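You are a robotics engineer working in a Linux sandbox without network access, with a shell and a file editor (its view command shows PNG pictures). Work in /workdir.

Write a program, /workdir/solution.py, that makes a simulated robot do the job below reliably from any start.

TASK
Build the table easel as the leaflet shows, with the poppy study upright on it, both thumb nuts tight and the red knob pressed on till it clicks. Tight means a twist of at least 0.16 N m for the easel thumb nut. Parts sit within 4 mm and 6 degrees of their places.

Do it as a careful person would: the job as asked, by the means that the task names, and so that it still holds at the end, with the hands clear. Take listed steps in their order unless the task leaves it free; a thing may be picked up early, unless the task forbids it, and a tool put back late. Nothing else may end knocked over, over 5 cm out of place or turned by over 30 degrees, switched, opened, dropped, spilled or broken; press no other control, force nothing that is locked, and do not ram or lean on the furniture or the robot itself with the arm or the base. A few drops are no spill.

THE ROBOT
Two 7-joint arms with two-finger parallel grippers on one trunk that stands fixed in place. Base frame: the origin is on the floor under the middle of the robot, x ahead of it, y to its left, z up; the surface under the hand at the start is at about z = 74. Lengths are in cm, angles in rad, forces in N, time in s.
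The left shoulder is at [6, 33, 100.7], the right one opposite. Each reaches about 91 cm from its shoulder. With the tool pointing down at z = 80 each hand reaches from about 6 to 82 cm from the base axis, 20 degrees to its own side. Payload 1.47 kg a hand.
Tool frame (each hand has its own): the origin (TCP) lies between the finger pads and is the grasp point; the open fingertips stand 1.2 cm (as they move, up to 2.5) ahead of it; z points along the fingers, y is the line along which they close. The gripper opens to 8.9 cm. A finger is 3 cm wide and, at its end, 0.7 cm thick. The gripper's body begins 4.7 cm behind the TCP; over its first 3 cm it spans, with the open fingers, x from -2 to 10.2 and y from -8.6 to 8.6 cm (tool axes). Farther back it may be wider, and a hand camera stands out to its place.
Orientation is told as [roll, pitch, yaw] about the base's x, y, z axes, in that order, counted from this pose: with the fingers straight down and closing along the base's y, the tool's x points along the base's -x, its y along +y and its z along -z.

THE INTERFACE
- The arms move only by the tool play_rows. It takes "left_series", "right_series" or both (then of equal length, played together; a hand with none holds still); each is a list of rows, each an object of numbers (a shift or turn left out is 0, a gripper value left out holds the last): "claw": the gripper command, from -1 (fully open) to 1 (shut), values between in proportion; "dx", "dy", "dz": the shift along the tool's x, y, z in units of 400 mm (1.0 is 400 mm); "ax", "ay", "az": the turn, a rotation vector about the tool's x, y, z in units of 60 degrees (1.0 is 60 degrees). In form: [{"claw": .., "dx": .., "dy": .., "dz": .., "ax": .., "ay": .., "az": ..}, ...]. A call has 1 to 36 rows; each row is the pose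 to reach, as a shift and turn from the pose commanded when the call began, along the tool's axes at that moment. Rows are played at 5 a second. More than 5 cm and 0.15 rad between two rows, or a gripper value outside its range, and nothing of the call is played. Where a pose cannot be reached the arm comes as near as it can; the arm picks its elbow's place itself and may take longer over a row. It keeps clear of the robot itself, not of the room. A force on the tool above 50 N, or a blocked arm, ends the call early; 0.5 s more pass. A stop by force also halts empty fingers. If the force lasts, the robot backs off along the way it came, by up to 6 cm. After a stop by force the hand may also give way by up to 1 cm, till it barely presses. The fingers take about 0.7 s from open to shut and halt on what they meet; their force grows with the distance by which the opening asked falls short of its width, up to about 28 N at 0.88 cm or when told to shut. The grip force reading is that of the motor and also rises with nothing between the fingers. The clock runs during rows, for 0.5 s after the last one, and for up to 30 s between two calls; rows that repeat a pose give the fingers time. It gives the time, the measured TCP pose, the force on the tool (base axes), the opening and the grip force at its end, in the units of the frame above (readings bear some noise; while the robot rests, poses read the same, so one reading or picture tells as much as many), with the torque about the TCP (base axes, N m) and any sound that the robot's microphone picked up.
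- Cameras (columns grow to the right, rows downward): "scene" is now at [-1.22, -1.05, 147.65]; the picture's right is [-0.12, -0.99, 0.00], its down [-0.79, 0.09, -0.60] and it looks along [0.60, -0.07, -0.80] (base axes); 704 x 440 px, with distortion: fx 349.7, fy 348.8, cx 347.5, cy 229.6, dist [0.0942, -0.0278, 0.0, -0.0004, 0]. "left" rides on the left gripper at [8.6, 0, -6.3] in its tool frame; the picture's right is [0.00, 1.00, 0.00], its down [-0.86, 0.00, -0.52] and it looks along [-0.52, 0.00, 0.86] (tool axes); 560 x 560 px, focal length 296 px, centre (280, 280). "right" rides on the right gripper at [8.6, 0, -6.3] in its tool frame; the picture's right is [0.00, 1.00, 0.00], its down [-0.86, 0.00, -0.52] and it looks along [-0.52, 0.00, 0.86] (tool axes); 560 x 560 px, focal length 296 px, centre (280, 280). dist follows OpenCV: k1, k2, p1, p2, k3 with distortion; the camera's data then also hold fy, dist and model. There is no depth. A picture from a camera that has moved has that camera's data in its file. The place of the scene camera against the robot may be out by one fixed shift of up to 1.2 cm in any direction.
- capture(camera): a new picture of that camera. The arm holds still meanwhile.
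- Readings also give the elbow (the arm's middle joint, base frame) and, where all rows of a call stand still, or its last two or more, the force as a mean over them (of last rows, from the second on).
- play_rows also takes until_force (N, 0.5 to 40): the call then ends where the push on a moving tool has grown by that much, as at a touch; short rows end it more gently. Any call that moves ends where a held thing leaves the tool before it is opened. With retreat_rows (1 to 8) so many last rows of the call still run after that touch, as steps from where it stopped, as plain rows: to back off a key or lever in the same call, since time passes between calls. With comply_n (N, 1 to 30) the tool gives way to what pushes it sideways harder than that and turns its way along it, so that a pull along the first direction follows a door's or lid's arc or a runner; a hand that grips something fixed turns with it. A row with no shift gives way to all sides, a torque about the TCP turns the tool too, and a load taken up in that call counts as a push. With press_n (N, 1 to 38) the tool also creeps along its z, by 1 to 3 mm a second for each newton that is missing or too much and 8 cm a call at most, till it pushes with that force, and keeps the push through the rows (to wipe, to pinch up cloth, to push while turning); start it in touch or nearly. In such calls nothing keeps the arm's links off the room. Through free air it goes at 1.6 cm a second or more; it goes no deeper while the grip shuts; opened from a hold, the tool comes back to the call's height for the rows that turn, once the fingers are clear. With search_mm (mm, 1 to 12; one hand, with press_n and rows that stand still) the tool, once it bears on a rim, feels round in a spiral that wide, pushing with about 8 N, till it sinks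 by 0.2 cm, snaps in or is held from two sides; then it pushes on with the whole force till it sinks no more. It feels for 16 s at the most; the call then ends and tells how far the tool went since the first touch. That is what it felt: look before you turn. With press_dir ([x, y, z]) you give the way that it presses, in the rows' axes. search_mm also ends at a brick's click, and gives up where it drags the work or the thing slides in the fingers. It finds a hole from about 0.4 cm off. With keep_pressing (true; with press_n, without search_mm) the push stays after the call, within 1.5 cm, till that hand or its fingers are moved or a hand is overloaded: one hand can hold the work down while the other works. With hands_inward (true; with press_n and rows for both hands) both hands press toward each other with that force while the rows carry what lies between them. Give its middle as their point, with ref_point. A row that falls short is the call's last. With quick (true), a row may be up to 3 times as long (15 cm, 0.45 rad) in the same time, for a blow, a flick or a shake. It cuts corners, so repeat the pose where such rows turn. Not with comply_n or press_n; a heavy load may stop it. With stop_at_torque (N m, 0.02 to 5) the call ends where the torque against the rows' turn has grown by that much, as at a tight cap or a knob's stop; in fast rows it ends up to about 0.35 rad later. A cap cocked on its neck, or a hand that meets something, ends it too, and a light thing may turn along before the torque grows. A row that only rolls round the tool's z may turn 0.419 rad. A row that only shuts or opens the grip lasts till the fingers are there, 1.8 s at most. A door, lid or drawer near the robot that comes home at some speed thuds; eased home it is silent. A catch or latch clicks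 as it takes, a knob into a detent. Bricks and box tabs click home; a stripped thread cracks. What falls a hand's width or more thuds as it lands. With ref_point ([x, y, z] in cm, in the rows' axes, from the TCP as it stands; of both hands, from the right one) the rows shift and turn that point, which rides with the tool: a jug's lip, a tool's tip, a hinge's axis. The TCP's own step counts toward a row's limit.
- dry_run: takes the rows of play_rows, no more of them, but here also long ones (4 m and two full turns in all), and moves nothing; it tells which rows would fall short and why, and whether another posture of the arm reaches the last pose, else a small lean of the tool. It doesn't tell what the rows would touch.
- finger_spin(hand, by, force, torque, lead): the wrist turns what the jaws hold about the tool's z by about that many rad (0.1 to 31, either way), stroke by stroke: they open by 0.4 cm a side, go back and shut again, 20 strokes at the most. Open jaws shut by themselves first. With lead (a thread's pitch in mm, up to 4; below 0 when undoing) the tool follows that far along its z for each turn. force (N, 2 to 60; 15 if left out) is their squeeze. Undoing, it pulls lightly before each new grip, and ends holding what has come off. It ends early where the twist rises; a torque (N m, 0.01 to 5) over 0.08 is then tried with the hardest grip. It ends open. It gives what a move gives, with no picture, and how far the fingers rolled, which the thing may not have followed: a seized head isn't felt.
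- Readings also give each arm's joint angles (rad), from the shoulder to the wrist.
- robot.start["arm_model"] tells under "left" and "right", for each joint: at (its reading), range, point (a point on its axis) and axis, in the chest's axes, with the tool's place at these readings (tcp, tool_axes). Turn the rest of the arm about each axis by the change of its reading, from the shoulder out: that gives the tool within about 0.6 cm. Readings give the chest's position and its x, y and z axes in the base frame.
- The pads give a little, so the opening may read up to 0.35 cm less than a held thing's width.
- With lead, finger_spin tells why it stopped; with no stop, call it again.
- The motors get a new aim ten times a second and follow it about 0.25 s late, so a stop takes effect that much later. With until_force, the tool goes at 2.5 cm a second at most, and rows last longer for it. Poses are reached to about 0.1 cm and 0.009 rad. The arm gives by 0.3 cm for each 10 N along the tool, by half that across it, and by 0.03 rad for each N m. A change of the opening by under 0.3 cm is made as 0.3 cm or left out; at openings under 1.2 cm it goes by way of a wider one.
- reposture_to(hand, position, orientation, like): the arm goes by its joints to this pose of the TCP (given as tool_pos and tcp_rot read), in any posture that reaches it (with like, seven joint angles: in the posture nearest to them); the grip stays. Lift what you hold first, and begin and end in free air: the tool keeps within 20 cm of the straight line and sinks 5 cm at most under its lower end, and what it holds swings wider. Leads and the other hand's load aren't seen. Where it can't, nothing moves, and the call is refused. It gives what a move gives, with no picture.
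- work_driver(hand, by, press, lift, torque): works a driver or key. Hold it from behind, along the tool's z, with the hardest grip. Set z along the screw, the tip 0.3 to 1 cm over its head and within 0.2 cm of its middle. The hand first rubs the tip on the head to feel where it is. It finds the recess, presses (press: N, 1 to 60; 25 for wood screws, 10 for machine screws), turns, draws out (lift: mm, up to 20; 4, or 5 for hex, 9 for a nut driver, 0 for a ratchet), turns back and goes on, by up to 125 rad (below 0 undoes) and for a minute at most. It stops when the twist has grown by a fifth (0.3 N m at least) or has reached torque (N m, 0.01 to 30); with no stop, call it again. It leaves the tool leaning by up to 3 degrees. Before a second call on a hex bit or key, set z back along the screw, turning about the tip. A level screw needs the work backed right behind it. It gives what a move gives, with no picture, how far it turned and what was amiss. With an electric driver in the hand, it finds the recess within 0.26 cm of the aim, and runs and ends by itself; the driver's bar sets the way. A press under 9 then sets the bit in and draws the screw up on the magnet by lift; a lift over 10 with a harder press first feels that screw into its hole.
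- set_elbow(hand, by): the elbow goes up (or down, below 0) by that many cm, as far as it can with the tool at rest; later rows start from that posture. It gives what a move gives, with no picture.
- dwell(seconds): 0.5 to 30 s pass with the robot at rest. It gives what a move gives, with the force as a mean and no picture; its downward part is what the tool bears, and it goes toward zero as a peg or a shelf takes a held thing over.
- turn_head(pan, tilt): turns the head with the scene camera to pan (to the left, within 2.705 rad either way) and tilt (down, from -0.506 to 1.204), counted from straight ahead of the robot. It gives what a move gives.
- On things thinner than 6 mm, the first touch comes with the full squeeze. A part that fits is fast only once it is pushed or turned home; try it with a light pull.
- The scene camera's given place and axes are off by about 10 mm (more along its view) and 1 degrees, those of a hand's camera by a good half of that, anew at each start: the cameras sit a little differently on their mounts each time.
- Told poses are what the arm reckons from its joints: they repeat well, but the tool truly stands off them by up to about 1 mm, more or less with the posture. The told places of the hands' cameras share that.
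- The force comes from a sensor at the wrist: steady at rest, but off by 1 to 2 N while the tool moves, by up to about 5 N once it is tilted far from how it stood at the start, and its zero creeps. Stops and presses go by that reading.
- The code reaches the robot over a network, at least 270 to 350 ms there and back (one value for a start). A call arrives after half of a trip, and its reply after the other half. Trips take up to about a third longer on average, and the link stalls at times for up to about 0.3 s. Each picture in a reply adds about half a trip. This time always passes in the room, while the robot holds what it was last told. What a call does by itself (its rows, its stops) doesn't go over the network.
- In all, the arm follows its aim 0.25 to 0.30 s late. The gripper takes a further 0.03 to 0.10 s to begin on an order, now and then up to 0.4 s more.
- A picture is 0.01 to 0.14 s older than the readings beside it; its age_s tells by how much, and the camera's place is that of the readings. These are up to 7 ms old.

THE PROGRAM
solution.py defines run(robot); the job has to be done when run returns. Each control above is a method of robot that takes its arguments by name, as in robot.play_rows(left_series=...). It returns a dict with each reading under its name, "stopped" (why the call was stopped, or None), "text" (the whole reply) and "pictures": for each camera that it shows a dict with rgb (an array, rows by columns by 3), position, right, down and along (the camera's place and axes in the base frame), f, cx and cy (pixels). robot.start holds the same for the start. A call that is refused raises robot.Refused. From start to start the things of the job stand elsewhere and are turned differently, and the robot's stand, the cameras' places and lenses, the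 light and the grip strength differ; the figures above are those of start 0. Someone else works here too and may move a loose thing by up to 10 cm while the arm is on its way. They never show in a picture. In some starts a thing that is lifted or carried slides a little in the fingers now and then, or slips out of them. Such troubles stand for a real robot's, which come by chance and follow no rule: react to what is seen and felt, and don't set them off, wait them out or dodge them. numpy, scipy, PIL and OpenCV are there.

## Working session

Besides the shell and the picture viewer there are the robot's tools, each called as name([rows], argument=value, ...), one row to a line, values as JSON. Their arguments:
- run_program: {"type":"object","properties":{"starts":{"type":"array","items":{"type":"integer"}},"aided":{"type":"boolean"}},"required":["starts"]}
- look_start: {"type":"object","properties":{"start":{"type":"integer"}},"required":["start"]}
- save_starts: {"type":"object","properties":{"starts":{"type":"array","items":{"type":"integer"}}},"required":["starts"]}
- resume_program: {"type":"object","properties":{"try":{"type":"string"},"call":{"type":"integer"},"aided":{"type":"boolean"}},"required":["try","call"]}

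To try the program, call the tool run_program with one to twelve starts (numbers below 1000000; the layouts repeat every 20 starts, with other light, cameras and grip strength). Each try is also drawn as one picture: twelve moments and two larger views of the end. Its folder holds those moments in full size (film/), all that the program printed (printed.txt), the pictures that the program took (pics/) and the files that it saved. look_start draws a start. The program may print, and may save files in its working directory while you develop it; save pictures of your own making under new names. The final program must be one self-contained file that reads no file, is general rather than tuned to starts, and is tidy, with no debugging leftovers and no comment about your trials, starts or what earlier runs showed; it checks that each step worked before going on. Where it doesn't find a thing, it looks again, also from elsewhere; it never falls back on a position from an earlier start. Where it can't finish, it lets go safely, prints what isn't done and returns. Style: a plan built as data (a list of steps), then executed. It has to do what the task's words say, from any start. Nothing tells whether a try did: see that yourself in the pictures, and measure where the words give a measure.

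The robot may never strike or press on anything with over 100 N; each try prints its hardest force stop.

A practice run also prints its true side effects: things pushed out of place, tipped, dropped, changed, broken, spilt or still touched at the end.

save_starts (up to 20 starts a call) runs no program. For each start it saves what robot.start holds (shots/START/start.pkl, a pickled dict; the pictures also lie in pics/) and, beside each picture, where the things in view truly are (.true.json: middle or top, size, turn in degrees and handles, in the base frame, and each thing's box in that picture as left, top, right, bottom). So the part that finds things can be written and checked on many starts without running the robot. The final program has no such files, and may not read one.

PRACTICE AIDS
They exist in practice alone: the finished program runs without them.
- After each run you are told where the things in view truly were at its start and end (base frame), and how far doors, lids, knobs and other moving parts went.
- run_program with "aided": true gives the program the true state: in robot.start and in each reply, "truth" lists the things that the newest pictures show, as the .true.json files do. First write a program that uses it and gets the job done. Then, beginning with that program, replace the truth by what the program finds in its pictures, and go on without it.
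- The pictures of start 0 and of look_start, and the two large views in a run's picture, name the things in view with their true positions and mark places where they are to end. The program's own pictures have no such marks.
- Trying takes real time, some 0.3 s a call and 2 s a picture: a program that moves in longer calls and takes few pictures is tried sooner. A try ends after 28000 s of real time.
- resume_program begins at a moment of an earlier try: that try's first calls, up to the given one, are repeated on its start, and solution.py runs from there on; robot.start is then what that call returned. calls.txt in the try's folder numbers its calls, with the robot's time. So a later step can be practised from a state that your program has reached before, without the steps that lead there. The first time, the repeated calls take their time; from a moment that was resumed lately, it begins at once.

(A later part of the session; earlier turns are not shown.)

View /workdir/v/s.png

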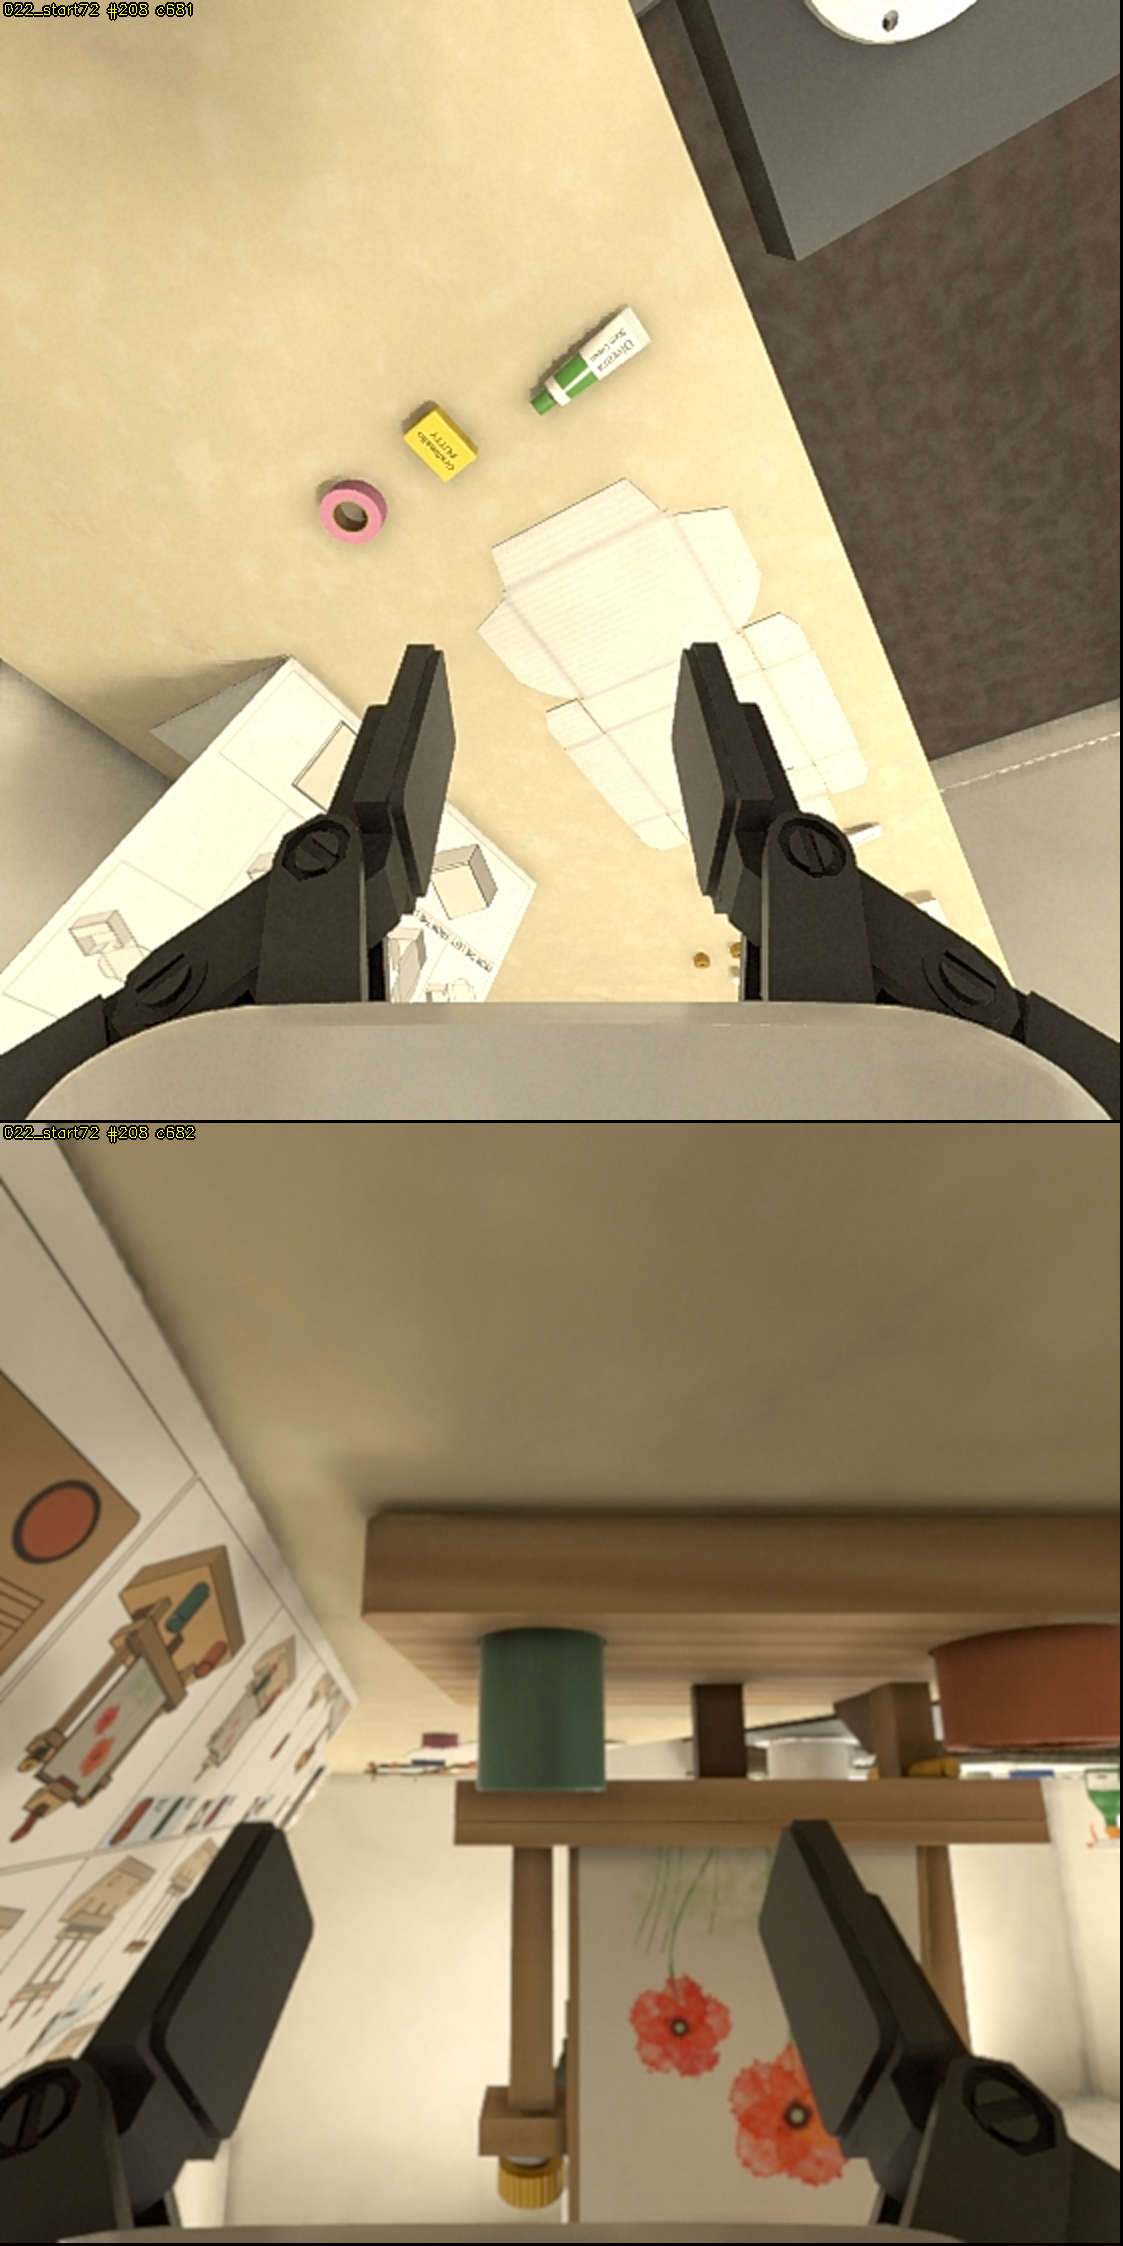

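```bash
cd /workdir && for f in runs/01[0-9]_*/dbg.txt runs/02*/dbg.txt; do grep -E -B3 "left the tool|no longer in the fingers" $f | grep -E "left the tool|no longer" | head -3 | while read l; do n=$(echo $l | cut -d' ' -f1); k=$(awk -v n=$n '$1<=n && $3=="grasp"{k=$4" at "$1} END{print k}' $f); fa=$(awk -v n=$n '$1>=n && /found again/{print; exit}' $f | cut -c12-120); echo "$(echo $f | cut -d/ -f2) $k | $(echo $l | cut -c1-62) | $fa"; done; done; cat logger.py; cat fdrop.py
```

```text
015_start9 beaker at 668 | 675 1372.3 right play_rows stopped in row 4 (right hand): the  | 
016_start31 ledge at 247 | 258 398.4 left reposture_to stopped (left hand): the held thin | 
016_start32 ledge at 17 | 26 63.1 left reposture_to stopped (left hand): the held thing  | 
019_start44 ledge at 17 | 24 59.8 left play_rows stopped in row 3 (left hand): the held  |  found again: ledge [57.184 -6.402 74.009] [0.001 0.001 1.   ] True
019_start44 brace at 153 | 162 291.1 left play_rows stopped in row 4 (left hand): the hel |  found again: brace [49.273 17.774 73.996] [-0. -0.  1.] True
019_start44 knob at 581 | 590 1250.9 right play_rows stopped in row 3 (right hand): the  |  found again: knob [50.642 15.205 75.436] [ 0.259 -0.83  -0.495] False
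019_start48 upright at 40 | 47 98.9 left play_rows stopped in row 4 (left hand): the held  |  found again: upright [34.868 25.212 74.788] [ 0.001 -1.     0.   ] True
019_start49 ledge at 18 | 25 62.2 left play_rows stopped in row 3 (left hand): the held  |  found again: ledge [54.399  1.188 74.007] [0.002 0.001 1.   ] True
019_start49 ledge at 370 | 381 627.0 right reposture_to stopped (right hand): the held th | 
020_start53 ledge at 256 | 265 460.4 right play_rows stopped in row 3 (right hand): the h |  found again: ledge [54.846 11.669 74.   ] [-0.002  0.     1.   ] True
020_start53 mast at 296 | 304 526.0 left play_rows stopped in row 4 (left hand): the hel |  found again: mast [35.616 19.121 74.483] [-0.    -1.    -0.001] True
020_start56 ledge at 280 | 287 505.7 right play_rows stopped in row 4 (right hand): the h |  found again: ledge [ 49.713 -51.119  74.004] [0.    0.001 1.   ] True
020_start60 nut at 445 | 455 927.6 left play_rows stopped in row 3 (left hand): the hel |  found again: nut [45.797 -3.586 74.001] [ 0. -0.  1.] True
020_start61 pin at 195 | 207 384.5 right reposture_to stopped (right hand): the held th |  found again: pin [ 54.231 -23.867  74.499] [ 0.941  0.065 -0.332] False
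020_start62 nut at 377 | 387 648.1 right reposture_to stopped (right hand): the held th |  found again: nut [76.186 14.381 73.999] [-0.  0.  1.] True
020_start63 pin at 292 | 306 535.5 left reposture_to stopped (left hand): the held thin |  found again: pin [ 42.613 -19.439  74.582] [ 0.334 -0.012 -0.943] False
020_start63 pin at 423 | 433 739.0 left reposture_to stopped (left hand): the held thin |  found again: pin [ 28.547 -18.764  75.027] [ 0.956  0.197 -0.217] False
022_start64 pin at 230 | 238 409.4 right play_rows stopped in row 4 (right hand): the h |  found again: pin [ 53.567 -21.015  74.795] [-0.653  0.153 -0.741] False
022_start65 ledge at 250 | 262 447.9 right play_rows stopped in row 4 (right hand): the h |  found again: ledge [35.465  5.057 74.01 ] [-0.001  0.001  1.   ] True
022_start66 study at 481 | 489 1102.2 right play_rows stopped in row 3 (right hand): the  |  found again: study [ 92.497 -39.917  81.74 ] [-0.687  0.691 -0.222] False
022_start74 nut at 444 | 452 780.8 right play_rows stopped in row 3 (right hand): the h |  found again: nut [ 76.003 -58.208  74.   ] [-0. -0.  1.] True
import pickle, time, os
class Logged:
    """development only: records every call"""
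    def __init__(s, robot):
        s.r = robot; s.start = robot.start; s.Refused = robot.Refused; s.n = 0; s.t = robot.start.get("time_s", 0); s.t0 = time.time()
        s.last = robot.start; s.f = open("log.pkl", "wb"); s.put("start", {}, robot.start)
    def put(s, name, k, o):
        if isinstance(o, dict):
            o = dict(o); o["pictures"] = {c: {a: b for a, b in p.items() if a != "rgb"} for c, p in (o.get("pictures") or {}).items()}
        pickle.dump((s.n, name, k, o), s.f); s.f.flush()
    def __getattr__(s, name):
        f = getattr(s.r, name)
        def g(**k):
            s.n += 1
            try: o = f(**k)
            except s.Refused as e:
                s.put(name, k, str(e)); raise
            s.t = o.get("time_s", s.t); s.put(name, k, o)
            if "left_tool_pos" in o: s.last = o
            return o
        return g
"""fake planner: each kind is dropped in each way of lying, near its place or near its seat, just before its step"""
from fake import *
import copy
def trial(n,only,reps):
    r=Fake(load(n)); b=r.b=FB(r); b.robot=r; sc=b.scene; sc.measure=lambda views,things,*a,**k:[[] for t in things]; sc.confirms=lambda *a:True
    M,th,sc.bare,sc.top,sc.near_edge=pickle.load(open(f'v/scene{n}.pkl','rb'))
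    for t,(name,T) in zip(sc.things,th): t.set(T)
    rnd=np.random.default_rng(n); seen=set(); b.survey=lambda *a:[]; sc.review=lambda *a:None
    for step in PLAN:
        kind=KINDS[step.kind]
        if step.kind not in seen and step.kind not in('base','study') and (not only or step.kind in only):
            seen.add(step.kind)
            for k,rest in list(enumerate(kind.rests))*reps:
                saved=[(t.carrier,t.guess and copy.copy(t.guess),t.offset,t.seat,t.level,t.exit) for t in sc.things],dict(b.built),dict(r.state)
                th=[t for t in sc.loose() if t.kind is kind][0]; p=moved(th.T,kind.middle) if rnd.random()<.7 else sc.base.T[:3,3]; sig=3.
                while 1:
                    T=shift(*(p[:2]+rnd.normal(size=2)*sig),TABLE)@turn(Z,rnd.uniform(0,7))@rest; sig*=1.03
                    if not kind.shape.body.at(T).touch(sc.boxes([th]),0.02) and moved(T,kind.middle)[0]>sc.near_edge+1: break
                th.set(T,level=False); t0=time.time(); s0=r.t; ev=[]; at=th.T[:2,3].round(); r.hits=[]
                ho=b.hand_over; b.hand_over=lambda *a:(ev.append('H'),ho(*a))[1]
                sd=b.set_down; b.set_down=lambda a,s:(ev.append(a.load.kind.name[:3]),sd(a,s))
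                try: b.do(step); res='ok'
                except Impasse as e: res=str(e)
                del b.hand_over,b.set_down
                print(n,step.kind,k,at,res,ev,r.hits or '','t',round(r.t-s0),'cpu',round(time.time()-t0),flush=True)
                for t,s in zip(sc.things,saved[0]): t.carrier,t.guess,t.offset,t.seat,t.level,t.exit=s
                b.built=saved[1]; r.state=saved[2]
                for a in b.arms: a.read(r.state); a.aim=a.tool; a.load=None; a.engaged=False
        b.do(step)
    b.stand_down()
VERB[0]=2*sys.argv.count('-v'); trial(int(sys.argv[1]),[a for a in sys.argv[2:] if a!='-v'],1)
```

```bash
cd /workdir && cat fake.py; cat src/c_hand.py; sed -n 60,186p src/a_math.py
```

```text
"""plans whole jobs against a kinematic stand-in for the robot, without pictures"""
from dev import *
import traceback
VERB=[0]; T0=[0.]
def LOG(*a):
    if VERB[0]>1 or VERB[0] and a[0] in('grasp','clearing','relay','regrip','making room','hand over','base track','rehearsed','drag','seating','viewpoints','viewpoint failed:','====',"retire","TROUBLE"): print('   ',round(T0[0]),*[np.round(x,2).tolist() if isinstance(x,(float,np.ndarray,np.floating)) else x for x in a])
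def SHOW(*a): return ''
exec(compile(source(),'all.py','exec')); open('all.py','w').write(source())
class Fake:
    class Refused(Exception): pass
    def __init__(s,start):
        s.start=start; s.state={k:v for k,v in start.items() if k not in('pictures','text')}; s.state['stopped']=None; s.state['text']=''; s.state['heard']='snap'; s.t=0; s.L={k:Linkage(start,k) for k in('left','right')}; s.short=0; s.hits=[]; s.risk=s.carry=0
    def put(s,side,T,q):
        s.state[side+'_tool_pos']=T[:3,3].copy(); s.state[side+'_tcp_rot']=Rotation.from_matrix(T[:3,:3]@DOWN).as_euler('xyz'); s.state[side+'_joint angles']=q; T0[0]=s.t; return dict(s.state)
    def hit(s,side,q,what):
        arm=s.b.arms[side=='right']; o=s.b.other(arm); things=[t for t in s.b.scene.things if t.guess and t is not arm.load and not(t.carrier is not None and t.carrier is arm.load)]
        tools=s.L[side].forward(q)[0]
        for name,B in [(t.kind.name,t.shape.hull.at(t.T)) for t in things]+[('room',s.b.scene.room()),('other',o.boxes())]:
            g=min(arm.hand().gaps(tools,B).min(),s.L[side].gaps(q,B).min())
            if g<0.0: s.hits.append((what,name,round(float(g),2))); LOG('====','HIT',side,name,np.minimum(arm.hand().gaps(tools,B),s.L[side].gaps(q,B)).round(1))
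    def reposture_to(s,hand,position,orientation,like):
        s.hit(hand,np.linspace(s.state[hand+'_joint angles'],like,30),'swing')
        arm=s.b.arms[hand=='right']
        if arm.load: s.risk+=s.b.exposure(arm,np.linspace(arm.joints,like,10)).mean()*(1.1+seconds(np.array(like),arm.joints)); s.carry+=1.1+seconds(np.array(like),arm.joints)
        s.t+=1.1+seconds(np.array(like),np.array(s.state[hand+'_joint angles']))
        return s.put(hand,pose(position,Rotation.from_euler('xyz',orientation).as_matrix()@DOWN),np.array(like))
    def play_rows(s,until_force=None,**k):
        side='left' if 'left_series' in k else 'right'; arm=s.b.arms[side=='right']; q=arm.joints[None]; rows=k[side+'_series']; s.t+=1+.2*len(rows)
        for r in rows:
            T=arm.aim@from_twist(np.array([r[c] for c in('dx','dy','dz','ax','ay','az')])*np.repeat([40,PI/3],3)); q,ok=s.L[side].follow(q,T[None])
            if not ok[0]: s.short+=1; print('      row falls short',side,T[:3,3].round(1),q.round(2)); break
        if 'claw' in r: s.state[side+'_opening']=max(4.45*(1-r['claw']),s.width if r['claw']>.99 else 0)
        return s.put(side,T,q[0])
    def finger_spin(s,hand,**k): s.t+=150; return dict(s.state,stopped='torque asked for')
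class FB(Builder):
    def look(s,*arms): s.robot.t+=.4*len(arms); return []
    def still_there(s,*a): return True
    def examine(s,*a): return True
    def check_base(s): return []
    def screw_down(s,step,stance): s.watch(step,step.gates[-1],stance); s.line_up(step,step.gates[-1],stance); s.robot.t+=150
    def grasp(s,thing,stance): s.robot.width=stance.grip.width; return super().grasp(thing,stance)
def job(n):
    r=Fake(load(n)); b=r.b=FB(r); b.robot=r; sc=b.scene; sc.measure=lambda views,things,*a,**k:[[] for t in things]; sc.confirms=lambda *a:True
    M,th,sc.bare,sc.top,sc.near_edge=pickle.load(open(f'v/scene{n}.pkl','rb'))
    for t,(name,T) in zip(sc.things,th): assert t.kind.name==name; t.set(T)
    sc.base.guess=Guess(sc.base.T); sc.base.offset=SAME
    t0=time.time(); events=[]
    sh=b.take_up
    def take_up(thing,*a): events.append(thing.kind.name); return sh(thing,*a)
    b.take_up=take_up; mr=b.make_room; b.make_room=lambda:(events.append('['),mr(),events.append(']')); ho=b.hand_over; b.hand_over=lambda *a:(events.append('HAND'),ho(*a))[1]
    dr=b.drag
    def drag(track): events.append('DRAG'); return dr(track)
    b.drag=drag
    try:
        for step in PLAN: LOG('====',step.name); b.do(step)
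        res='ok'
    except (Trouble,Impasse) as e:
        res=f'{step.name}: {e}'
        if VERB[0]: traceback.print_exc(limit=-3)
    print(n,res,'| site',np.round(b.site,2) if b.site is not None else None,'t',round(r.t),'cpu',round(time.time()-t0),'short',r.short,'risk %.0f/%.0f'%(r.risk,r.carry),r.hits,events,flush=True)
    return b
def plot(b,label=''):
    S=5; im=np.full((100*S,130*S,3),255,np.uint8); P=lambda c:np.int32(np.c_[(55-c[:,1])*S,(105-c[:,0])*S])
    ii,jj=np.nonzero(b.scene.bare); pts=P(np.c_[Chart.ORIGIN[0]+ii*.3,Chart.ORIGIN[1]+jj*.3]); ok=((pts>=0)&(pts<(130*S-2,100*S-2))).all(1)
    for d in((0,0),(0,1),(1,0),(1,1)): im[pts[ok,1]+d[0],pts[ok,0]+d[1]]=225
    for t in b.scene.known():
        for c in t.shape.hull.at(t.T).corners(): cv2.polylines(im,[cv2.convexHull(P(c))],True,(0,0,200) if t.carrier else (150,60,0),1,cv2.LINE_AA)
        if not t.carrier: cv2.putText(im,t.kind.name[:4],tuple(P(t.T[None,:3,3])[0]+(4,-4)),0,.35,(0,0,0),1)
    for a in b.arms:
        for c in a.boxes().corners(): cv2.polylines(im,[cv2.convexHull(P(c))],True,(0,170,0),1,cv2.LINE_AA)
    cv2.putText(im,label,(5,15),0,.5,(0,0,0),1); return im
if __name__=='__main__':
    a=sys.argv[1:]; VERB[0]=a.count('-v'); a=[int(x) for x in a if x!='-v']
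    for n in a or [n for n in range(20) if os.path.exists(f'v/scene{n}.pkl')]: b=job(n); cv2.imwrite(f'v/fk{n}.png',plot(b,str(n)))
# ---------------------------------------------------------------------------- the gripper

DOWN = np.diag([-1.0, 1.0, -1.0])
CAMERA = shift(8.62, 0, -6.28) @ turn(Y, -0.5439) @ turn(Z, PI / 2)
WIDE_OPEN = 8.9
TIP_CORNER = 1.35
DRIFT = (0.08, 0.003)    # how far a tool truly stands off its told pose, in cm and rad


def finger_reach(opening):
    """How far the fingertips stand ahead of the TCP; they swing on 5.5 cm links."""
    return np.sqrt(5.5 ** 2 - (opening / 2 - 0.904) ** 2) - 2.954


def hand_boxes(opening):
    """The gripper in its tool frame: fingertips, pads, knuckles, body, and last the camera."""
    tip, pad = finger_reach(opening), opening / 2
    fingers = [((-wide, side * pad, tip - root), (wide, side * (pad + thick), tip - end))
               for wide, thick, root, end in ((TIP_CORNER, 0.65, 0.3, 0), (1.6, 0.65, 1.3, 0.3),
                                              (1.6, 1.25, 3.7, 1.3), (1.3, 2.2, 5.0, 3.7))
               for side in (-1, 1)]
    links = 6 + 0.3 * opening
    return Boxes.of(*fingers, ((-1.3, -links, -9.5), (1.3, -pad, tip - 5)),
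                    ((-1.3, pad, -9.5), (1.3, links, tip - 5)),
                    ((-2.1, -4, -7.7), (2.1, 4, -4.7)), ((-3.8, -5, -15), (3.8, 5, -7.7)),
                    ((-5.8, -3, -11.7), (-3.3, 3, -8)), ((-4.2, -4.2, -29), (4.2, 4.2, -15)),
                    ((3.5, -0.7, -12.5), (6.5, 0.7, -9.3)), ((6.5, -0.7, -10.5), (8.5, 0.7, -7.8)),
                    ((7.5, -1.5, -9.4), (11.0, 1.5, -5.8)))




def to_twist(T):
    return np.r_[T[:3, 3], Rotation.from_matrix(T[:3, :3]).as_rotvec()]


def gap(A, B):
    """Distance and angle between two poses."""
    v = to_twist(inv(A) @ B)
    return np.linalg.norm(v[:3]), np.linalg.norm(v[3:])


def between(A, B, shares):
    v = to_twist(inv(A) @ B)
    return [A @ from_twist(v * s) for s in shares]


def yaw_of(T):
    return np.arctan2(T[1, 0], T[0, 0])


def along(T, way, shares):
    """The pose, or each of the poses, shifted by each share of a vector."""
    poses = np.repeat(np.asarray(T)[..., None, :, :], len(shares), -3)
    poses[..., :3, 3] += np.outer(shares, way)
    return poses


def aligned(T, other, axis):
    """The axes of T, turned just enough to share one of their own directions with the other pose."""
    a, b = T[:3, :3] @ axis, other[:3, :3] @ axis
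    return turn(unit(np.cross(a, b)), np.arccos(np.clip(a @ b, -1, 1)))[:3, :3] @ T[:3, :3]


def wrapped(angle):
    return (angle + PI) % (2 * PI) - PI


class Boxes:
    """A set of oriented boxes: middles, axes (as columns) and half sizes."""

    def __init__(self, middle=(), axes=(), half=()):
        self.middle = np.reshape(np.asarray(middle, float), (-1, 3))
        self.axes = np.reshape(np.asarray(axes, float), (-1, 3, 3))
        self.half = np.reshape(np.asarray(half, float), (-1, 3))

    @staticmethod
    def of(*corner_pairs):
        lo, hi = np.array(corner_pairs, float).transpose(1, 0, 2)
        return Boxes((lo + hi) / 2, [np.eye(3)] * len(lo), abs(hi - lo) / 2)

    @staticmethod
    def join(sets):
        sets = [Boxes()] + list(sets)
        return Boxes(*(np.concatenate([getattr(s, k) for s in sets])
                       for k in ("middle", "axes", "half")))

    def __len__(self):
        return len(self.middle)

    def __add__(self, other):
        return Boxes.join([self, other])

    def __getitem__(self, index):
        return Boxes(self.middle[index], self.axes[index], self.half[index])

    def at(self, T):
        """The boxes carried to one pose, or to each of several poses in turn."""
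        T = np.reshape(T, (-1, 1, 4, 4))
        middle = (T[..., :3, :3] @ self.middle[..., None])[..., 0] + T[..., :3, 3]
        return Boxes(middle, T[..., :3, :3] @ self.axes, np.tile(self.half, (len(T), 1)))

    def grown(self, by):
        return Boxes(self.middle, self.axes, np.maximum(self.half + by, 0.01))

    def extent(self):
        return (abs(self.axes) @ self.half[..., None])[..., 0]

    def corners(self):
        signs = np.array(list(itertools.product((-1, 1), repeat=3)))
        return self.middle[:, None] + (self.half[:, None] * signs) @ self.axes.transpose(0, 2, 1)

    def hide(self, points, eye):
        """Which of the points have a box between them and the eye."""
        if not len(self) or not len(points):
            return np.zeros(len(points), bool)
        start = ((eye - self.middle)[:, None] @ self.axes)
        way = (points - eye) @ self.axes
        way = np.where(abs(way) < 1e-9, 1e-9, way)
        a, b = (-self.half[:, None] - start) / way, (self.half[:, None] - start) / way
        enter, leave = np.minimum(a, b).max(2), np.maximum(a, b).min(2)
        return ((enter < leave) & (enter < 1) & (leave > 0)).any(0)

    def touch(self, others, within=0.0):
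        return bool((self.clearance(others, within + 0.1) < within).any())

    def gaps(self, poses, others, enough=3.0):
        """The least gap to the others, with the boxes carried to each of the poses."""
        return self.at(poses).clearance(others, enough).reshape(-1, len(self)).min(1)

    def clearance(self, others, enough=3.0):
        """For each box its gap to the nearest of the others, by separating axes."""
        result = np.full(len(self), float(enough))
        if not len(self) or not len(others):
            return result
        near = np.ones((len(self), len(others)), bool)
        mine, theirs = self.extent() + enough, others.extent()
        for k in range(3):
            near &= (abs(self.middle[:, k, None] - others.middle[:, k])
                     < mine[:, k, None] + theirs[:, k])
        i, j = np.nonzero(near)
        C = self.axes[i].transpose(0, 2, 1) @ others.axes[j]
        t = ((others.middle[j] - self.middle[i])[:, None] @ self.axes[i])[:, 0]
        a, b, A = self.half[i], others.half[j], abs(C)
        best = np.maximum((abs(t) - a - (A @ b[..., None])[..., 0]).max(1),
                          (abs(t[:, None] @ C)[:, 0] - b - (a[:, None] @ A)[:, 0]).max(1))
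        for m, n in itertools.product(range(3), repeat=2):
            m1, m2, n1, n2 = (m + 1) % 3, (m + 2) % 3, (n + 1) % 3, (n + 2) % 3
            apart = (abs(t[:, m2] * C[:, m1, n] - t[:, m1] * C[:, m2, n])
                     - a[:, m1] * A[:, m2, n] - a[:, m2] * A[:, m1, n]
                     - b[:, n1] * A[:, m, n2] - b[:, n2] * A[:, m, n1])
            length = np.sqrt(np.maximum(1 - C[:, m, n] ** 2, 0))
            best = np.maximum(best, np.where(length > 0.05, apart / (length + 1e-9), -np.inf))
        np.minimum.at(result, i, best)
        return result
```

```bash
cd /workdir && python3 - <<'E'
import glob,re,collections,numpy as np
pre=collections.defaultdict(list); hand=collections.defaultdict(list); still=collections.defaultdict(list)
for f in sorted(glob.glob('runs/02[02]*/dbg.txt')):
    L=open(f).read().splitlines(); kind=None
    for i,l in enumerate(L):
        m=re.search(r' grasp (\w+)',l)
        if m: kind=m[1]
        if ' off by ' in l or ' in hand ' in l:
            j=i-1; best=0; n=0
            while ' measured ' in L[j] and L[j].split()[0]==l.split()[0]:
                m=re.search(r'measured \[\[(\w+) \[(.*?)\] ([\d.]+)',L[j]); best=max(best,float(m[3])); n=sum(map(int,m[2].split())); j-=1
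            if n>=15: (pre if 'off by' in l else hand)[m[1]].append((best,f[5:8]+f[14:16],l.split()[0]))
        m=re.search(r'still there (\d+) ([\d.]+)',l)
        if m and int(m[1])>=40: still[kind].append((float(m[2]),f[5:8]+f[14:16],l.split()[0]))
for nm,d in (('pre',pre),('hand',hand),('still',still)):
    print(nm)
    for k,v in d.items():
        v.sort(); print(f'  {k:8s} n={len(v)} med {v[len(v)//2][0]:.2f} p10 {v[len(v)//10][0]:.2f} low',' '.join(f'{a:.2f}({b}:{c})' for a,b,c in v[:5]))
E
```

```text
pre
  base     n=61 med 1.00 p10 0.96 low 0.93(02056:92) 0.96(02053:75) 0.96(02056:79) 0.96(02057:19) 0.96(02060:57)
  upright  n=51 med 0.95 p10 0.91 low 0.71(02269:110) 0.87(02060:69) 0.87(02265:49) 0.88(02060:93) 0.89(02264:98)
  brace    n=81 med 0.97 p10 0.90 low 0.84(02058:125) 0.84(02269:155) 0.85(02063:133) 0.87(02270:117) 0.88(02052:341)
  pin      n=66 med 0.90 p10 0.83 low 0.65(02063:322) 0.74(02063:285) 0.81(02063:298) 0.82(02272:228) 0.83(02053:186)
  ledge    n=41 med 0.94 p10 0.91 low 0.72(02271:219) 0.88(02275:256) 0.89(02052:454) 0.91(02056:20) 0.91(02270:254)
  mast     n=21 med 0.94 p10 0.87 low 0.83(02273:304) 0.86(02275:286) 0.87(02270:280) 0.88(02265:300) 0.88(02271:262)
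  rail     n=24 med 0.98 p10 0.97 low 0.95(02057:270) 0.96(02056:353) 0.97(02267:343) 0.97(02269:41) 0.97(02273:347)
  washer   n=38 med 0.92 p10 0.87 low 0.84(02273:411) 0.86(02267:379) 0.87(02265:414) 0.87(02271:362) 0.88(02053:423)
  nut      n=47 med 0.96 p10 0.90 low 0.86(02060:574) 0.88(02058:387) 0.89(02060:498) 0.90(02060:439) 0.90(02060:465)
  study    n=17 med 0.96 p10 0.92 low 0.85(02274:532) 0.92(02270:458) 0.93(02057:406) 0.95(02058:439) 0.95(02267:481)
  clamp    n=16 med 0.95 p10 0.89 low 0.83(02267:506) 0.89(02062:492) 0.89(02267:525) 0.90(02270:485) 0.93(02059:450)
  knob     n=16 med 0.92 p10 0.87 low 0.85(02275:563) 0.87(02265:538) 0.87(02273:534) 0.88(02059:475) 0.89(02057:457)
  pot      n=15 med 1.00 p10 0.99 low 0.97(02056:593) 0.99(02059:501) 0.99(02062:543) 0.99(02274:609) 0.99(02275:590)
  beaker   n=19 med 1.00 p10 0.86 low 0.53(02272:596) 0.86(02062:567) 0.86(02272:648) 0.87(02272:659) 0.93(02265:600)
hand
  upright  n=161 med 0.86 p10 0.81 low 0.56(02269:127) 0.57(02269:116) 0.60(02269:124) 0.61(02269:121) 0.75(02057:65)
  brace    n=217 med 0.92 p10 0.85 low 0.77(02267:203) 0.77(02269:167) 0.78(02058:174) 0.78(02268:159) 0.79(02063:142)
  pin      n=238 med 0.88 p10 0.82 low 0.50(02063:432) 0.67(02054:284) 0.70(02054:259) 0.76(02054:222) 0.76(02058:221)
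  ledge    n=96 med 0.92 p10 0.86 low 0.83(02053:28) 0.84(02053:25) 0.84(02268:253) 0.85(02061:25) 0.85(02264:29)
  mast     n=118 med 0.87 p10 0.79 low 0.71(02273:329) 0.74(02054:381) 0.74(02275:299) 0.76(02053:328) 0.76(02053:331)
  rail     n=105 med 0.95 p10 0.89 low 0.84(02274:369) 0.86(02274:373) 0.87(02060:338) 0.87(02268:338) 0.87(02271:311)
  washer   n=116 med 0.97 p10 0.91 low 0.83(02267:390) 0.84(02059:326) 0.89(02057:317) 0.89(02272:369) 0.90(02057:320)
  nut      n=117 med 0.91 p10 0.85 low 0.83(02053:459) 0.83(02268:413) 0.83(02268:416) 0.83(02275:476) 0.84(02059:386)
  study    n=77 med 0.90 p10 0.81 low 0.76(02274:546) 0.77(02052:830) 0.78(02052:942) 0.79(02052:1072) 0.79(02052:722)
  clamp    n=48 med 0.90 p10 0.84 low 0.77(02274:568) 0.82(02274:571) 0.83(02274:574) 0.84(02062:498) 0.84(02271:481)
  knob     n=48 med 0.89 p10 0.82 low 0.77(02057:463) 0.78(02057:469) 0.78(02057:472) 0.81(02062:533) 0.82(02062:524)
  pot      n=47 med 0.94 p10 0.89 low 0.78(02062:557) 0.83(02062:554) 0.86(02265:583) 0.89(02062:549) 0.89(02274:623)
  beaker   n=51 med 0.93 p10 0.86 low 0.66(02272:625) 0.83(02062:576) 0.84(02062:579) 0.86(02062:573) 0.86(02265:610)
still
  base     n=46 med 0.99 p10 0.95 low 0.57(02055:62) 0.59(02052:22) 0.75(02269:62) 0.93(02060:39) 0.95(02274:79)
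  upright  n=50 med 0.84 p10 0.75 low 0.11(02267:110) 0.60(02269:113) 0.71(02058:99) 0.74(02057:62) 0.75(02063:35)
  brace    n=80 med 0.94 p10 0.91 low 0.78(02052:284) 0.83(02265:105) 0.84(02056:164) 0.86(02060:170) 0.86(02264:213)
  pin      n=64 med 0.81 p10 0.72 low 0.46(02271:161) 0.55(02061:224) 0.66(02054:281) 0.67(02058:218) 0.69(02053:189)
  ledge    n=40 med 0.95 p10 0.89 low 0.52(02275:259) 0.64(02271:222) 0.87(02053:22) 0.89(02268:232) 0.89(02268:250)
  mast     n=21 med 0.86 p10 0.80 low 0.48(02271:265) 0.77(02267:310) 0.80(02056:323) 0.83(02270:283) 0.86(02275:289)
  rail     n=23 med 0.98 p10 0.91 low 0.50(02275:375) 0.89(02062:297) 0.91(02057:273) 0.92(02268:319) 0.93(02055:330)
  washer   n=38 med 0.96 p10 0.93 low 0.90(02062:332) 0.90(02062:358) 0.92(02057:308) 0.93(02273:414) 0.93(02271:337)
  nut      n=47 med 0.95 p10 0.80 low 0.77(02062:430) 0.78(02060:442) 0.79(02060:577) 0.80(02060:468) 0.80(02060:453)
  study    n=17 med 0.91 p10 0.55 low 0.53(02052:663) 0.55(02266:487) 0.81(02274:535) 0.87(02057:409) 0.87(02267:484)
  clamp    n=16 med 0.89 p10 0.83 low 0.79(02270:488) 0.83(02059:453) 0.83(02268:478) 0.85(02058:466) 0.86(02272:501)
  knob     n=16 med 0.94 p10 0.91 low 0.87(02062:521) 0.91(02273:537) 0.91(02271:498) 0.92(02267:554) 0.92(02268:506)
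  pot      n=15 med 1.00 p10 0.93 low 0.83(02062:546) 0.93(02274:612) 0.94(02059:504) 0.95(02056:596) 0.95(02273:573)
  beaker   n=19 med 0.94 p10 0.81 low 0.63(02272:599) 0.81(02062:570) 0.90(02265:603) 0.91(02059:532) 0.91(02271:550)
```

```bash
cd /workdir && for p in "71 216 232" "75 254 266" "71 261 270" "75 371 380" "71 157 166"; do set -- $p; echo "== $p"; awk -v a=$2 -v b=$3 '$1>=a && $1<=b' runs/022_start$1/dbg.txt | grep -vE "   +(left|right) (play_rows|reposture_to) None" | cut -c1-150; done
```

```text
== 71 216 232
 216  388.0 measured [[base [278 247] 0.920]] 1.000 #54
 216  388.0 measured [[pin [31 31] 0.850] [base [281 245] 0.980]] 1.000 #55
 216  388.0 seated left pin [ 0.013  0.001  0.014  0.001  0.    -0.004] share 0.855 0.500 True
 216  388.0 STATE left pin
 216  388.0 ==== STEP ledge
 216  388.0 grasp ledge left 0 0.170 [40.26  -0.982 76.661]
 219  393.7 measured [[ledge [460] 0.720]] 1.000 #56
 219  393.7 off by [0.525 0.001]
 222  398.3 still there 526 0.641 #57
 225  402.3 measured [[ledge [480] 0.610]] 1.000 #58
 225  402.3 measured [[ledge [505] 0.560]] 3.000 #59
 225  402.3 measured [[ledge [432] 0.970]] 9.000 #60
 225  402.3 in hand [-1.307  0.014 -0.263 -0.003  0.     0.004]
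 225  402.3 regrip ledge
 227  404.5 measured [[ledge [425] 0.940]] 1.000 #61
 227  404.5 in hand [-0.003  0.015 -0.001 -0.006  0.001  0.003]
 230  412.1    left play_rows stopped in row 10 (left hand): the force on the tool changed by as much as was asked; the commanded pose now lies on the
 232  415.1 grasp ledge left 0 0.070 [39.9    2.206 76.666]
== 75 254 266
 256  470.1 measured [[ledge [449] 0.880]] 1.000 #89
 256  470.1 off by [0.183 0.002]
 259  474.8 still there 531 0.515 #90
 262  479.1 measured [[ledge [493] 0.980]] 1.000 #91
 262  479.1 in hand [-0.029  0.111 -0.011  0.003 -0.003 -0.003]
 262  479.1 seating right 0.520 [0 0 16]
== 71 261 270
 262  470.7 measured [[mast [155] 0.880]] 1.000 #70
 262  470.7 off by [0.117 0.006]
 265  476.1 still there 211 0.482 #71
 268  479.6 measured [[mast [187] 0.930]] 1.000 #72
 268  479.6 in hand [-0.115  0.014  0.051 -0.    -0.002  0.003]
 268  479.6 seating left 0.510 [0 0 10.700]
 269  479.6 refused reposture_to it found no way there; nothing moved
== 75 371 380
 372  677.5 measured [[rail [200] 0.970]] 1.000 #140
 372  677.5 off by [0.191 0.007]
 375  682.7 still there 266 0.497 #141
 378  686.2 measured [[rail [239] 0.960]] 1.000 #142
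 378  686.2 in hand [-0.021 -0.086  0.034 -0.001 -0.003 -0.002]
 378  686.2 seating left 0.120 [0 0 9.300]
== 71 157 166
 158  295.9 measured [[pin [49] 0.960]] 1.000 #40
 158  295.9 off by [0.037 0.001]
 161  301.0 still there 44 0.455 #41
 164  304.8 measured [[pin [23] 0.870]] 1.000 #42
 164  304.8 in hand [-0.014  0.027 -0.014  0.002 -0.     0.004]
 164  304.8 seating right 0.950 [0 -6.400 0]
 165  304.8 refused reposture_to it found no way there; nothing moved
```

```bash
cd /workdir && sed -n 1,58p src/a_math.py && python3 - <<'E'
from ed import *
sub('e_arm.py','= -0.95, 0.45, 3.0','= -0.8, 0.45, 3.0')
between('f_parts.py','    def makeshifts(self, T):','    def like(self',
'''    def makeshifts(self, T):
        """Grips from above on the thing in any pose, to take it out of a tight place. They close
        along its axes; those of a round thing are spun till the first lies level."""
        up, spin, found = T[2, :3], SAME, []
        if self.axis is not None:
            level = np.cross(self.axis, up)
            spin = turn(self.axis, np.arctan2(np.cross(X, level) @ self.axis, X @ level))
        axes, floor = spin[:3, :3].T, self.shape.body.at(T @ spin).corners()[..., 2].min()
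        for closing, half in zip(axes, self.half):
            if half > 3.5 or abs(closing @ up) > 0.72:
                continue
            down = unit(closing * (closing @ up) - up)
            side = np.cross(closing, down)
            k = (abs(axes @ side) * self.half).argmax()
            curved = self.axis is not None and abs((closing + axes[k]) @ self.axis) < 0.5
            span = 0.8 if curved else min(self.half[k] + 0.4, 5.5)
            for share in np.linspace(-1, 1, 5 if span > 2 else 3):
                point = self.middle + share * span * axes[k]
                height = moved(T, point)[2] - max(floor, TABLE)
                for short, dip in ((0, 0.2), (max(0.6 * height, 0.3), 0.5)):
                    found += grips([point + (min(height - 0.15, 1.2) - short) * down], down,
                                   (side, -side), 2 * half, {0: 0, 0.45: 1, -0.45: 1, 0.8: 2, -0.8: 2},
                                   SPARE + 2.2 + abs(share) + dip, 0.35 + 0.15 * (self.half.max() > 3),
                                   dip * (height < 0.5), corner=True)
        return found

''')
sub('f_parts.py','''    shape = Shape().rod(0.4, -2.52, 2.52, axis=Y)
''','''    shape = Shape().rod(0.4, -2.52, 2.52, axis=Y)
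    for side in (-X, X, -Z, Z):
        shape.mark("brass", side, -1.5 * Y, 0 * Y, 1.5 * Y)
''')
sub('g_scene.py','''AS_USUAL, ON_ANY_SIDE, ANYHOW = range(3)    # how a thing that is sought may lie


''','')
sub('g_scene.py','''    def riders(self):''','''    def free_slots(self, thing):
        taken = [t.T[:3, 3] for t in self.known([thing]) if t.kind is thing.kind]
        return [T for T in self.slots(thing.kind)
                if all(np.linalg.norm(T[:3, 3] - place) > 1.5 for place in taken)]

    def riders(self):''')
sub('g_scene.py','''        wanted = np.array([self.SURE + 0.12 * isinstance(t.carrier, Arm) for t in things])''',
'''        wanted = self.SURE + 0.12 * np.array([isinstance(t.carrier, Arm) or len(views) == 1
                                              for t in things])''')
between('g_scene.py','    def confirms(self','    def chart_table','''    def confirms(self, views, thing, least=0.55):
        """Measures one thing; if the views do not bear it out, its guess stays as it was."""
        before = thing.guess.T
        seen = self.measure(views, [thing], adjust=False)[0]
        distance, angle = gap(before, thing.guess.T)
        jump = distance + angle * thing.kind.half.max()
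        if jump < 2 and support(seen) > max(least, 0.68 * (jump > 0.7)):
            return True
        thing.guess.T = before
        return False

''')
between('g_scene.py','    def find(self','    def calibrate','''    def can_lie(self, thing, T):
        """Whether a thing in a pose is borne by something, and not sunk into the table or a wall."""
        body, room = thing.shape.body.at(T), self.room()
        return body.touch(room[:1] + self.boxes([thing]), 0.8) and not body.touch(room, -0.7)

    def find(self, thing, views, anyhow=False, least=0.0):
        """Looks for a thing in its holder and all over the table, lying as usual or anyhow. It is
        taken as found if enough speaks for it, and at least the given share of its edges. Of poses
        that are much alike, the one that explains more edges wins."""
        kind, cores, found = thing.kind, self.boxes([thing], "core"), [(0.0, 0.0, 0.0, None)]
        group = [(kind.shape, SAME)] + [(KINDS[name].shape, offset)
                                        for name, offset in HOLDERS.get(kind.name, [])]

        def rate(guess, offset, likeness, level):
            seen = [Sighting(view, shape, [guess, offset @ place], view.robot + cores)
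                    for view in views for shape, place in group]
            spread = guess.cov / 4
            fit(seen, [guess], [(guess, guess.cov)] + [(guess, spread)] * (not level))
            T, edges = guess.T @ offset, sum(s.support() for s in seen)
            score = support(seen) + 0.6 * likeness + 0.4 * (marked(seen) - 0.5)
            score -= 0 if level else 0.05 if self.can_lie(thing, T) else 0.6
            LOG("     ", kind.name, guess.T[:3, 3], T[2, :3], level, likeness, support(seen), marked(seen), sum(map(len, seen)), score)
            return score + 0.2 * np.log1p(edges), score, support(seen), (T, level)

        rests = kind.rests if anyhow else kind.rests[:1]
        sources = [itertools.chain(self.slotted(thing), self.lying(thing, views, rests)),
                   self.lying(thing, views, rests[:1], 2.5)]
        for source in sources + [self.tumbled(thing, views)] * (anyhow and thing is not self.base):
            found += itertools.starmap(rate, source)
            _, score, share, place = max(found, key=lambda entry: entry[0])
            if score > 0.95 and share > self.SURE + 0.08 * anyhow:
                break
        if score < 0.95 or share < least:
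            return False
        thing.set(place[0], level=place[1])
        return True

''')
sub('g_scene.py','''    def tumbled(self, thing, views):''','''    def slotted(self, thing):
        """The same for a thing that is in a holder."""
        for T in self.free_slots(thing):
            yield Guess(T, (0.4, 0.4, 0.05), 0.03), SAME, 0.4, True

    def tumbled(self, thing, views):''')
sub('g_scene.py','def take_stock(self, views, how):','def take_stock(self, views, anyhow):')
sub('g_scene.py','self.find(thing, views, how):','self.find(thing, views, anyhow):')
sub('g_scene.py','ANYHOW if thing.kind.grips else AS_USUAL','bool(thing.kind.grips)')
sub('g_scene.py','''        self.misses = collections.Counter()
''','''        self.misses = collections.Counter()    # failed tries at it, by arm and grip or by reason
''')
sub('i_handle.py','ANYHOW if aside < 0 else AS_USUAL','anyhow=aside < 0')
between('i_handle.py','        for more, least in ((list','        raise Trouble(f"the {thing.kind.name} cannot be found")',
'''        for more, least in ((lambda: self.views_round(near), 0.67), (self.survey, 0.6),
                            (lambda: self.survey(9), 0.5)):
            views += more()
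            if scene.find(thing, views, True, least):
                LOG("found again:", thing.kind.name, thing.T[:3, 3], thing.T[2, :3], thing.level)
                return scene.review(views, [thing])
''')
sub('i_handle.py','''        if not self.scene.confirms(self.look(arm), thing) and not thing.carrier:
''','''        least = 0.55 if thing.carrier else max(0.78 - 0.06 * thing.misses["unclear"], 0.55)
        if not self.scene.confirms(self.look(arm), thing, least) and not thing.carrier:
            thing.misses["unclear"] += 1
''')
sub('i_handle.py','''        if thing.misses.total() % 2 == 0 and not thing.carrier:
            self.scene.find(thing, self.views_round(thing.T[:3, 3]), ANYHOW, 0.6)
''','''        if not thing.carrier:
            self.scene.find(thing, self.views_round(thing.T[:3, 3]), True, 0.6)
''')
sub('i_handle.py','''        others = [t.T[:3, 3] for t in scene.known([thing]) if t.kind is kind]
        slots = [T for T in scene.slots(kind) if all(np.linalg.norm(T[:3, 3] - p) > 1.5 for p in others)]
        return slots + list(poses[order[free[order]]])''','''        return scene.free_slots(thing) + list(poses[order[free[order]]])''')
sub('i_handle.py','''                if not hemmed:
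''','''                if not hemmed:
                    thing.misses["hemmed in"] += 1
''')
sub('j_build.py','''            things = [t for t in things if not t.level] or things
''','''            ranks = [(t.misses["hemmed in"], t.level) for t in things]    # a tumbled one goes first
            things = [t for t, rank in zip(things, ranks) if rank == min(ranks)]
''')
E
grep -n "ANYHOW\|AS_USUAL\|ON_ANY" src/*.py
```

```text
"""Builds the table easel from its loose parts, in the order of the leaflet.

The hand cameras are calibrated on the easel base. Every part is found by its
colour and outline and then located by fitting its edges. A part is gripped in a way that suits
both its pick-up and its place, lined up with its place by sight, and pushed home by feel.
Lengths are in cm, angles in rad, poses are 4 x 4 matrices in the robot's base frame.
"""
import collections
import contextlib
import functools
import itertools
from dataclasses import dataclass

import cv2
import numpy as np
from scipy import ndimage
from scipy.sparse.csgraph import dijkstra
from scipy.spatial.transform import Rotation

# ---------------------------------------------------------------------------- poses and boxes

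X, Y, Z = np.eye(3)
SAME = np.eye(4)
PI = np.pi
TABLE = 74.0


def unit(v):
    v = np.asarray(v, float)
    return v / np.maximum(np.linalg.norm(v, axis=-1, keepdims=True), 1e-12)


def pose(position=(0, 0, 0), axes=None):
    T = np.eye(4)
    T[:3, 3] = position
    if axes is not None:
        T[:3, :3] = axes
    return T


def shift(x=0.0, y=0.0, z=0.0):
    return pose((x, y, z))


def turn(axis, angle):
    return pose(axes=cv2.Rodrigues(np.asarray(axis, float) * angle)[0])


def inv(T):
    return pose(-T[:3, :3].T @ T[:3, 3], T[:3, :3].T)


def moved(T, points):
    return np.asarray(points, float) @ T[:3, :3].T + T[:3, 3]


def from_twist(v):
    """The pose for a shift (first three numbers) and a rotation vector (last three)."""
```

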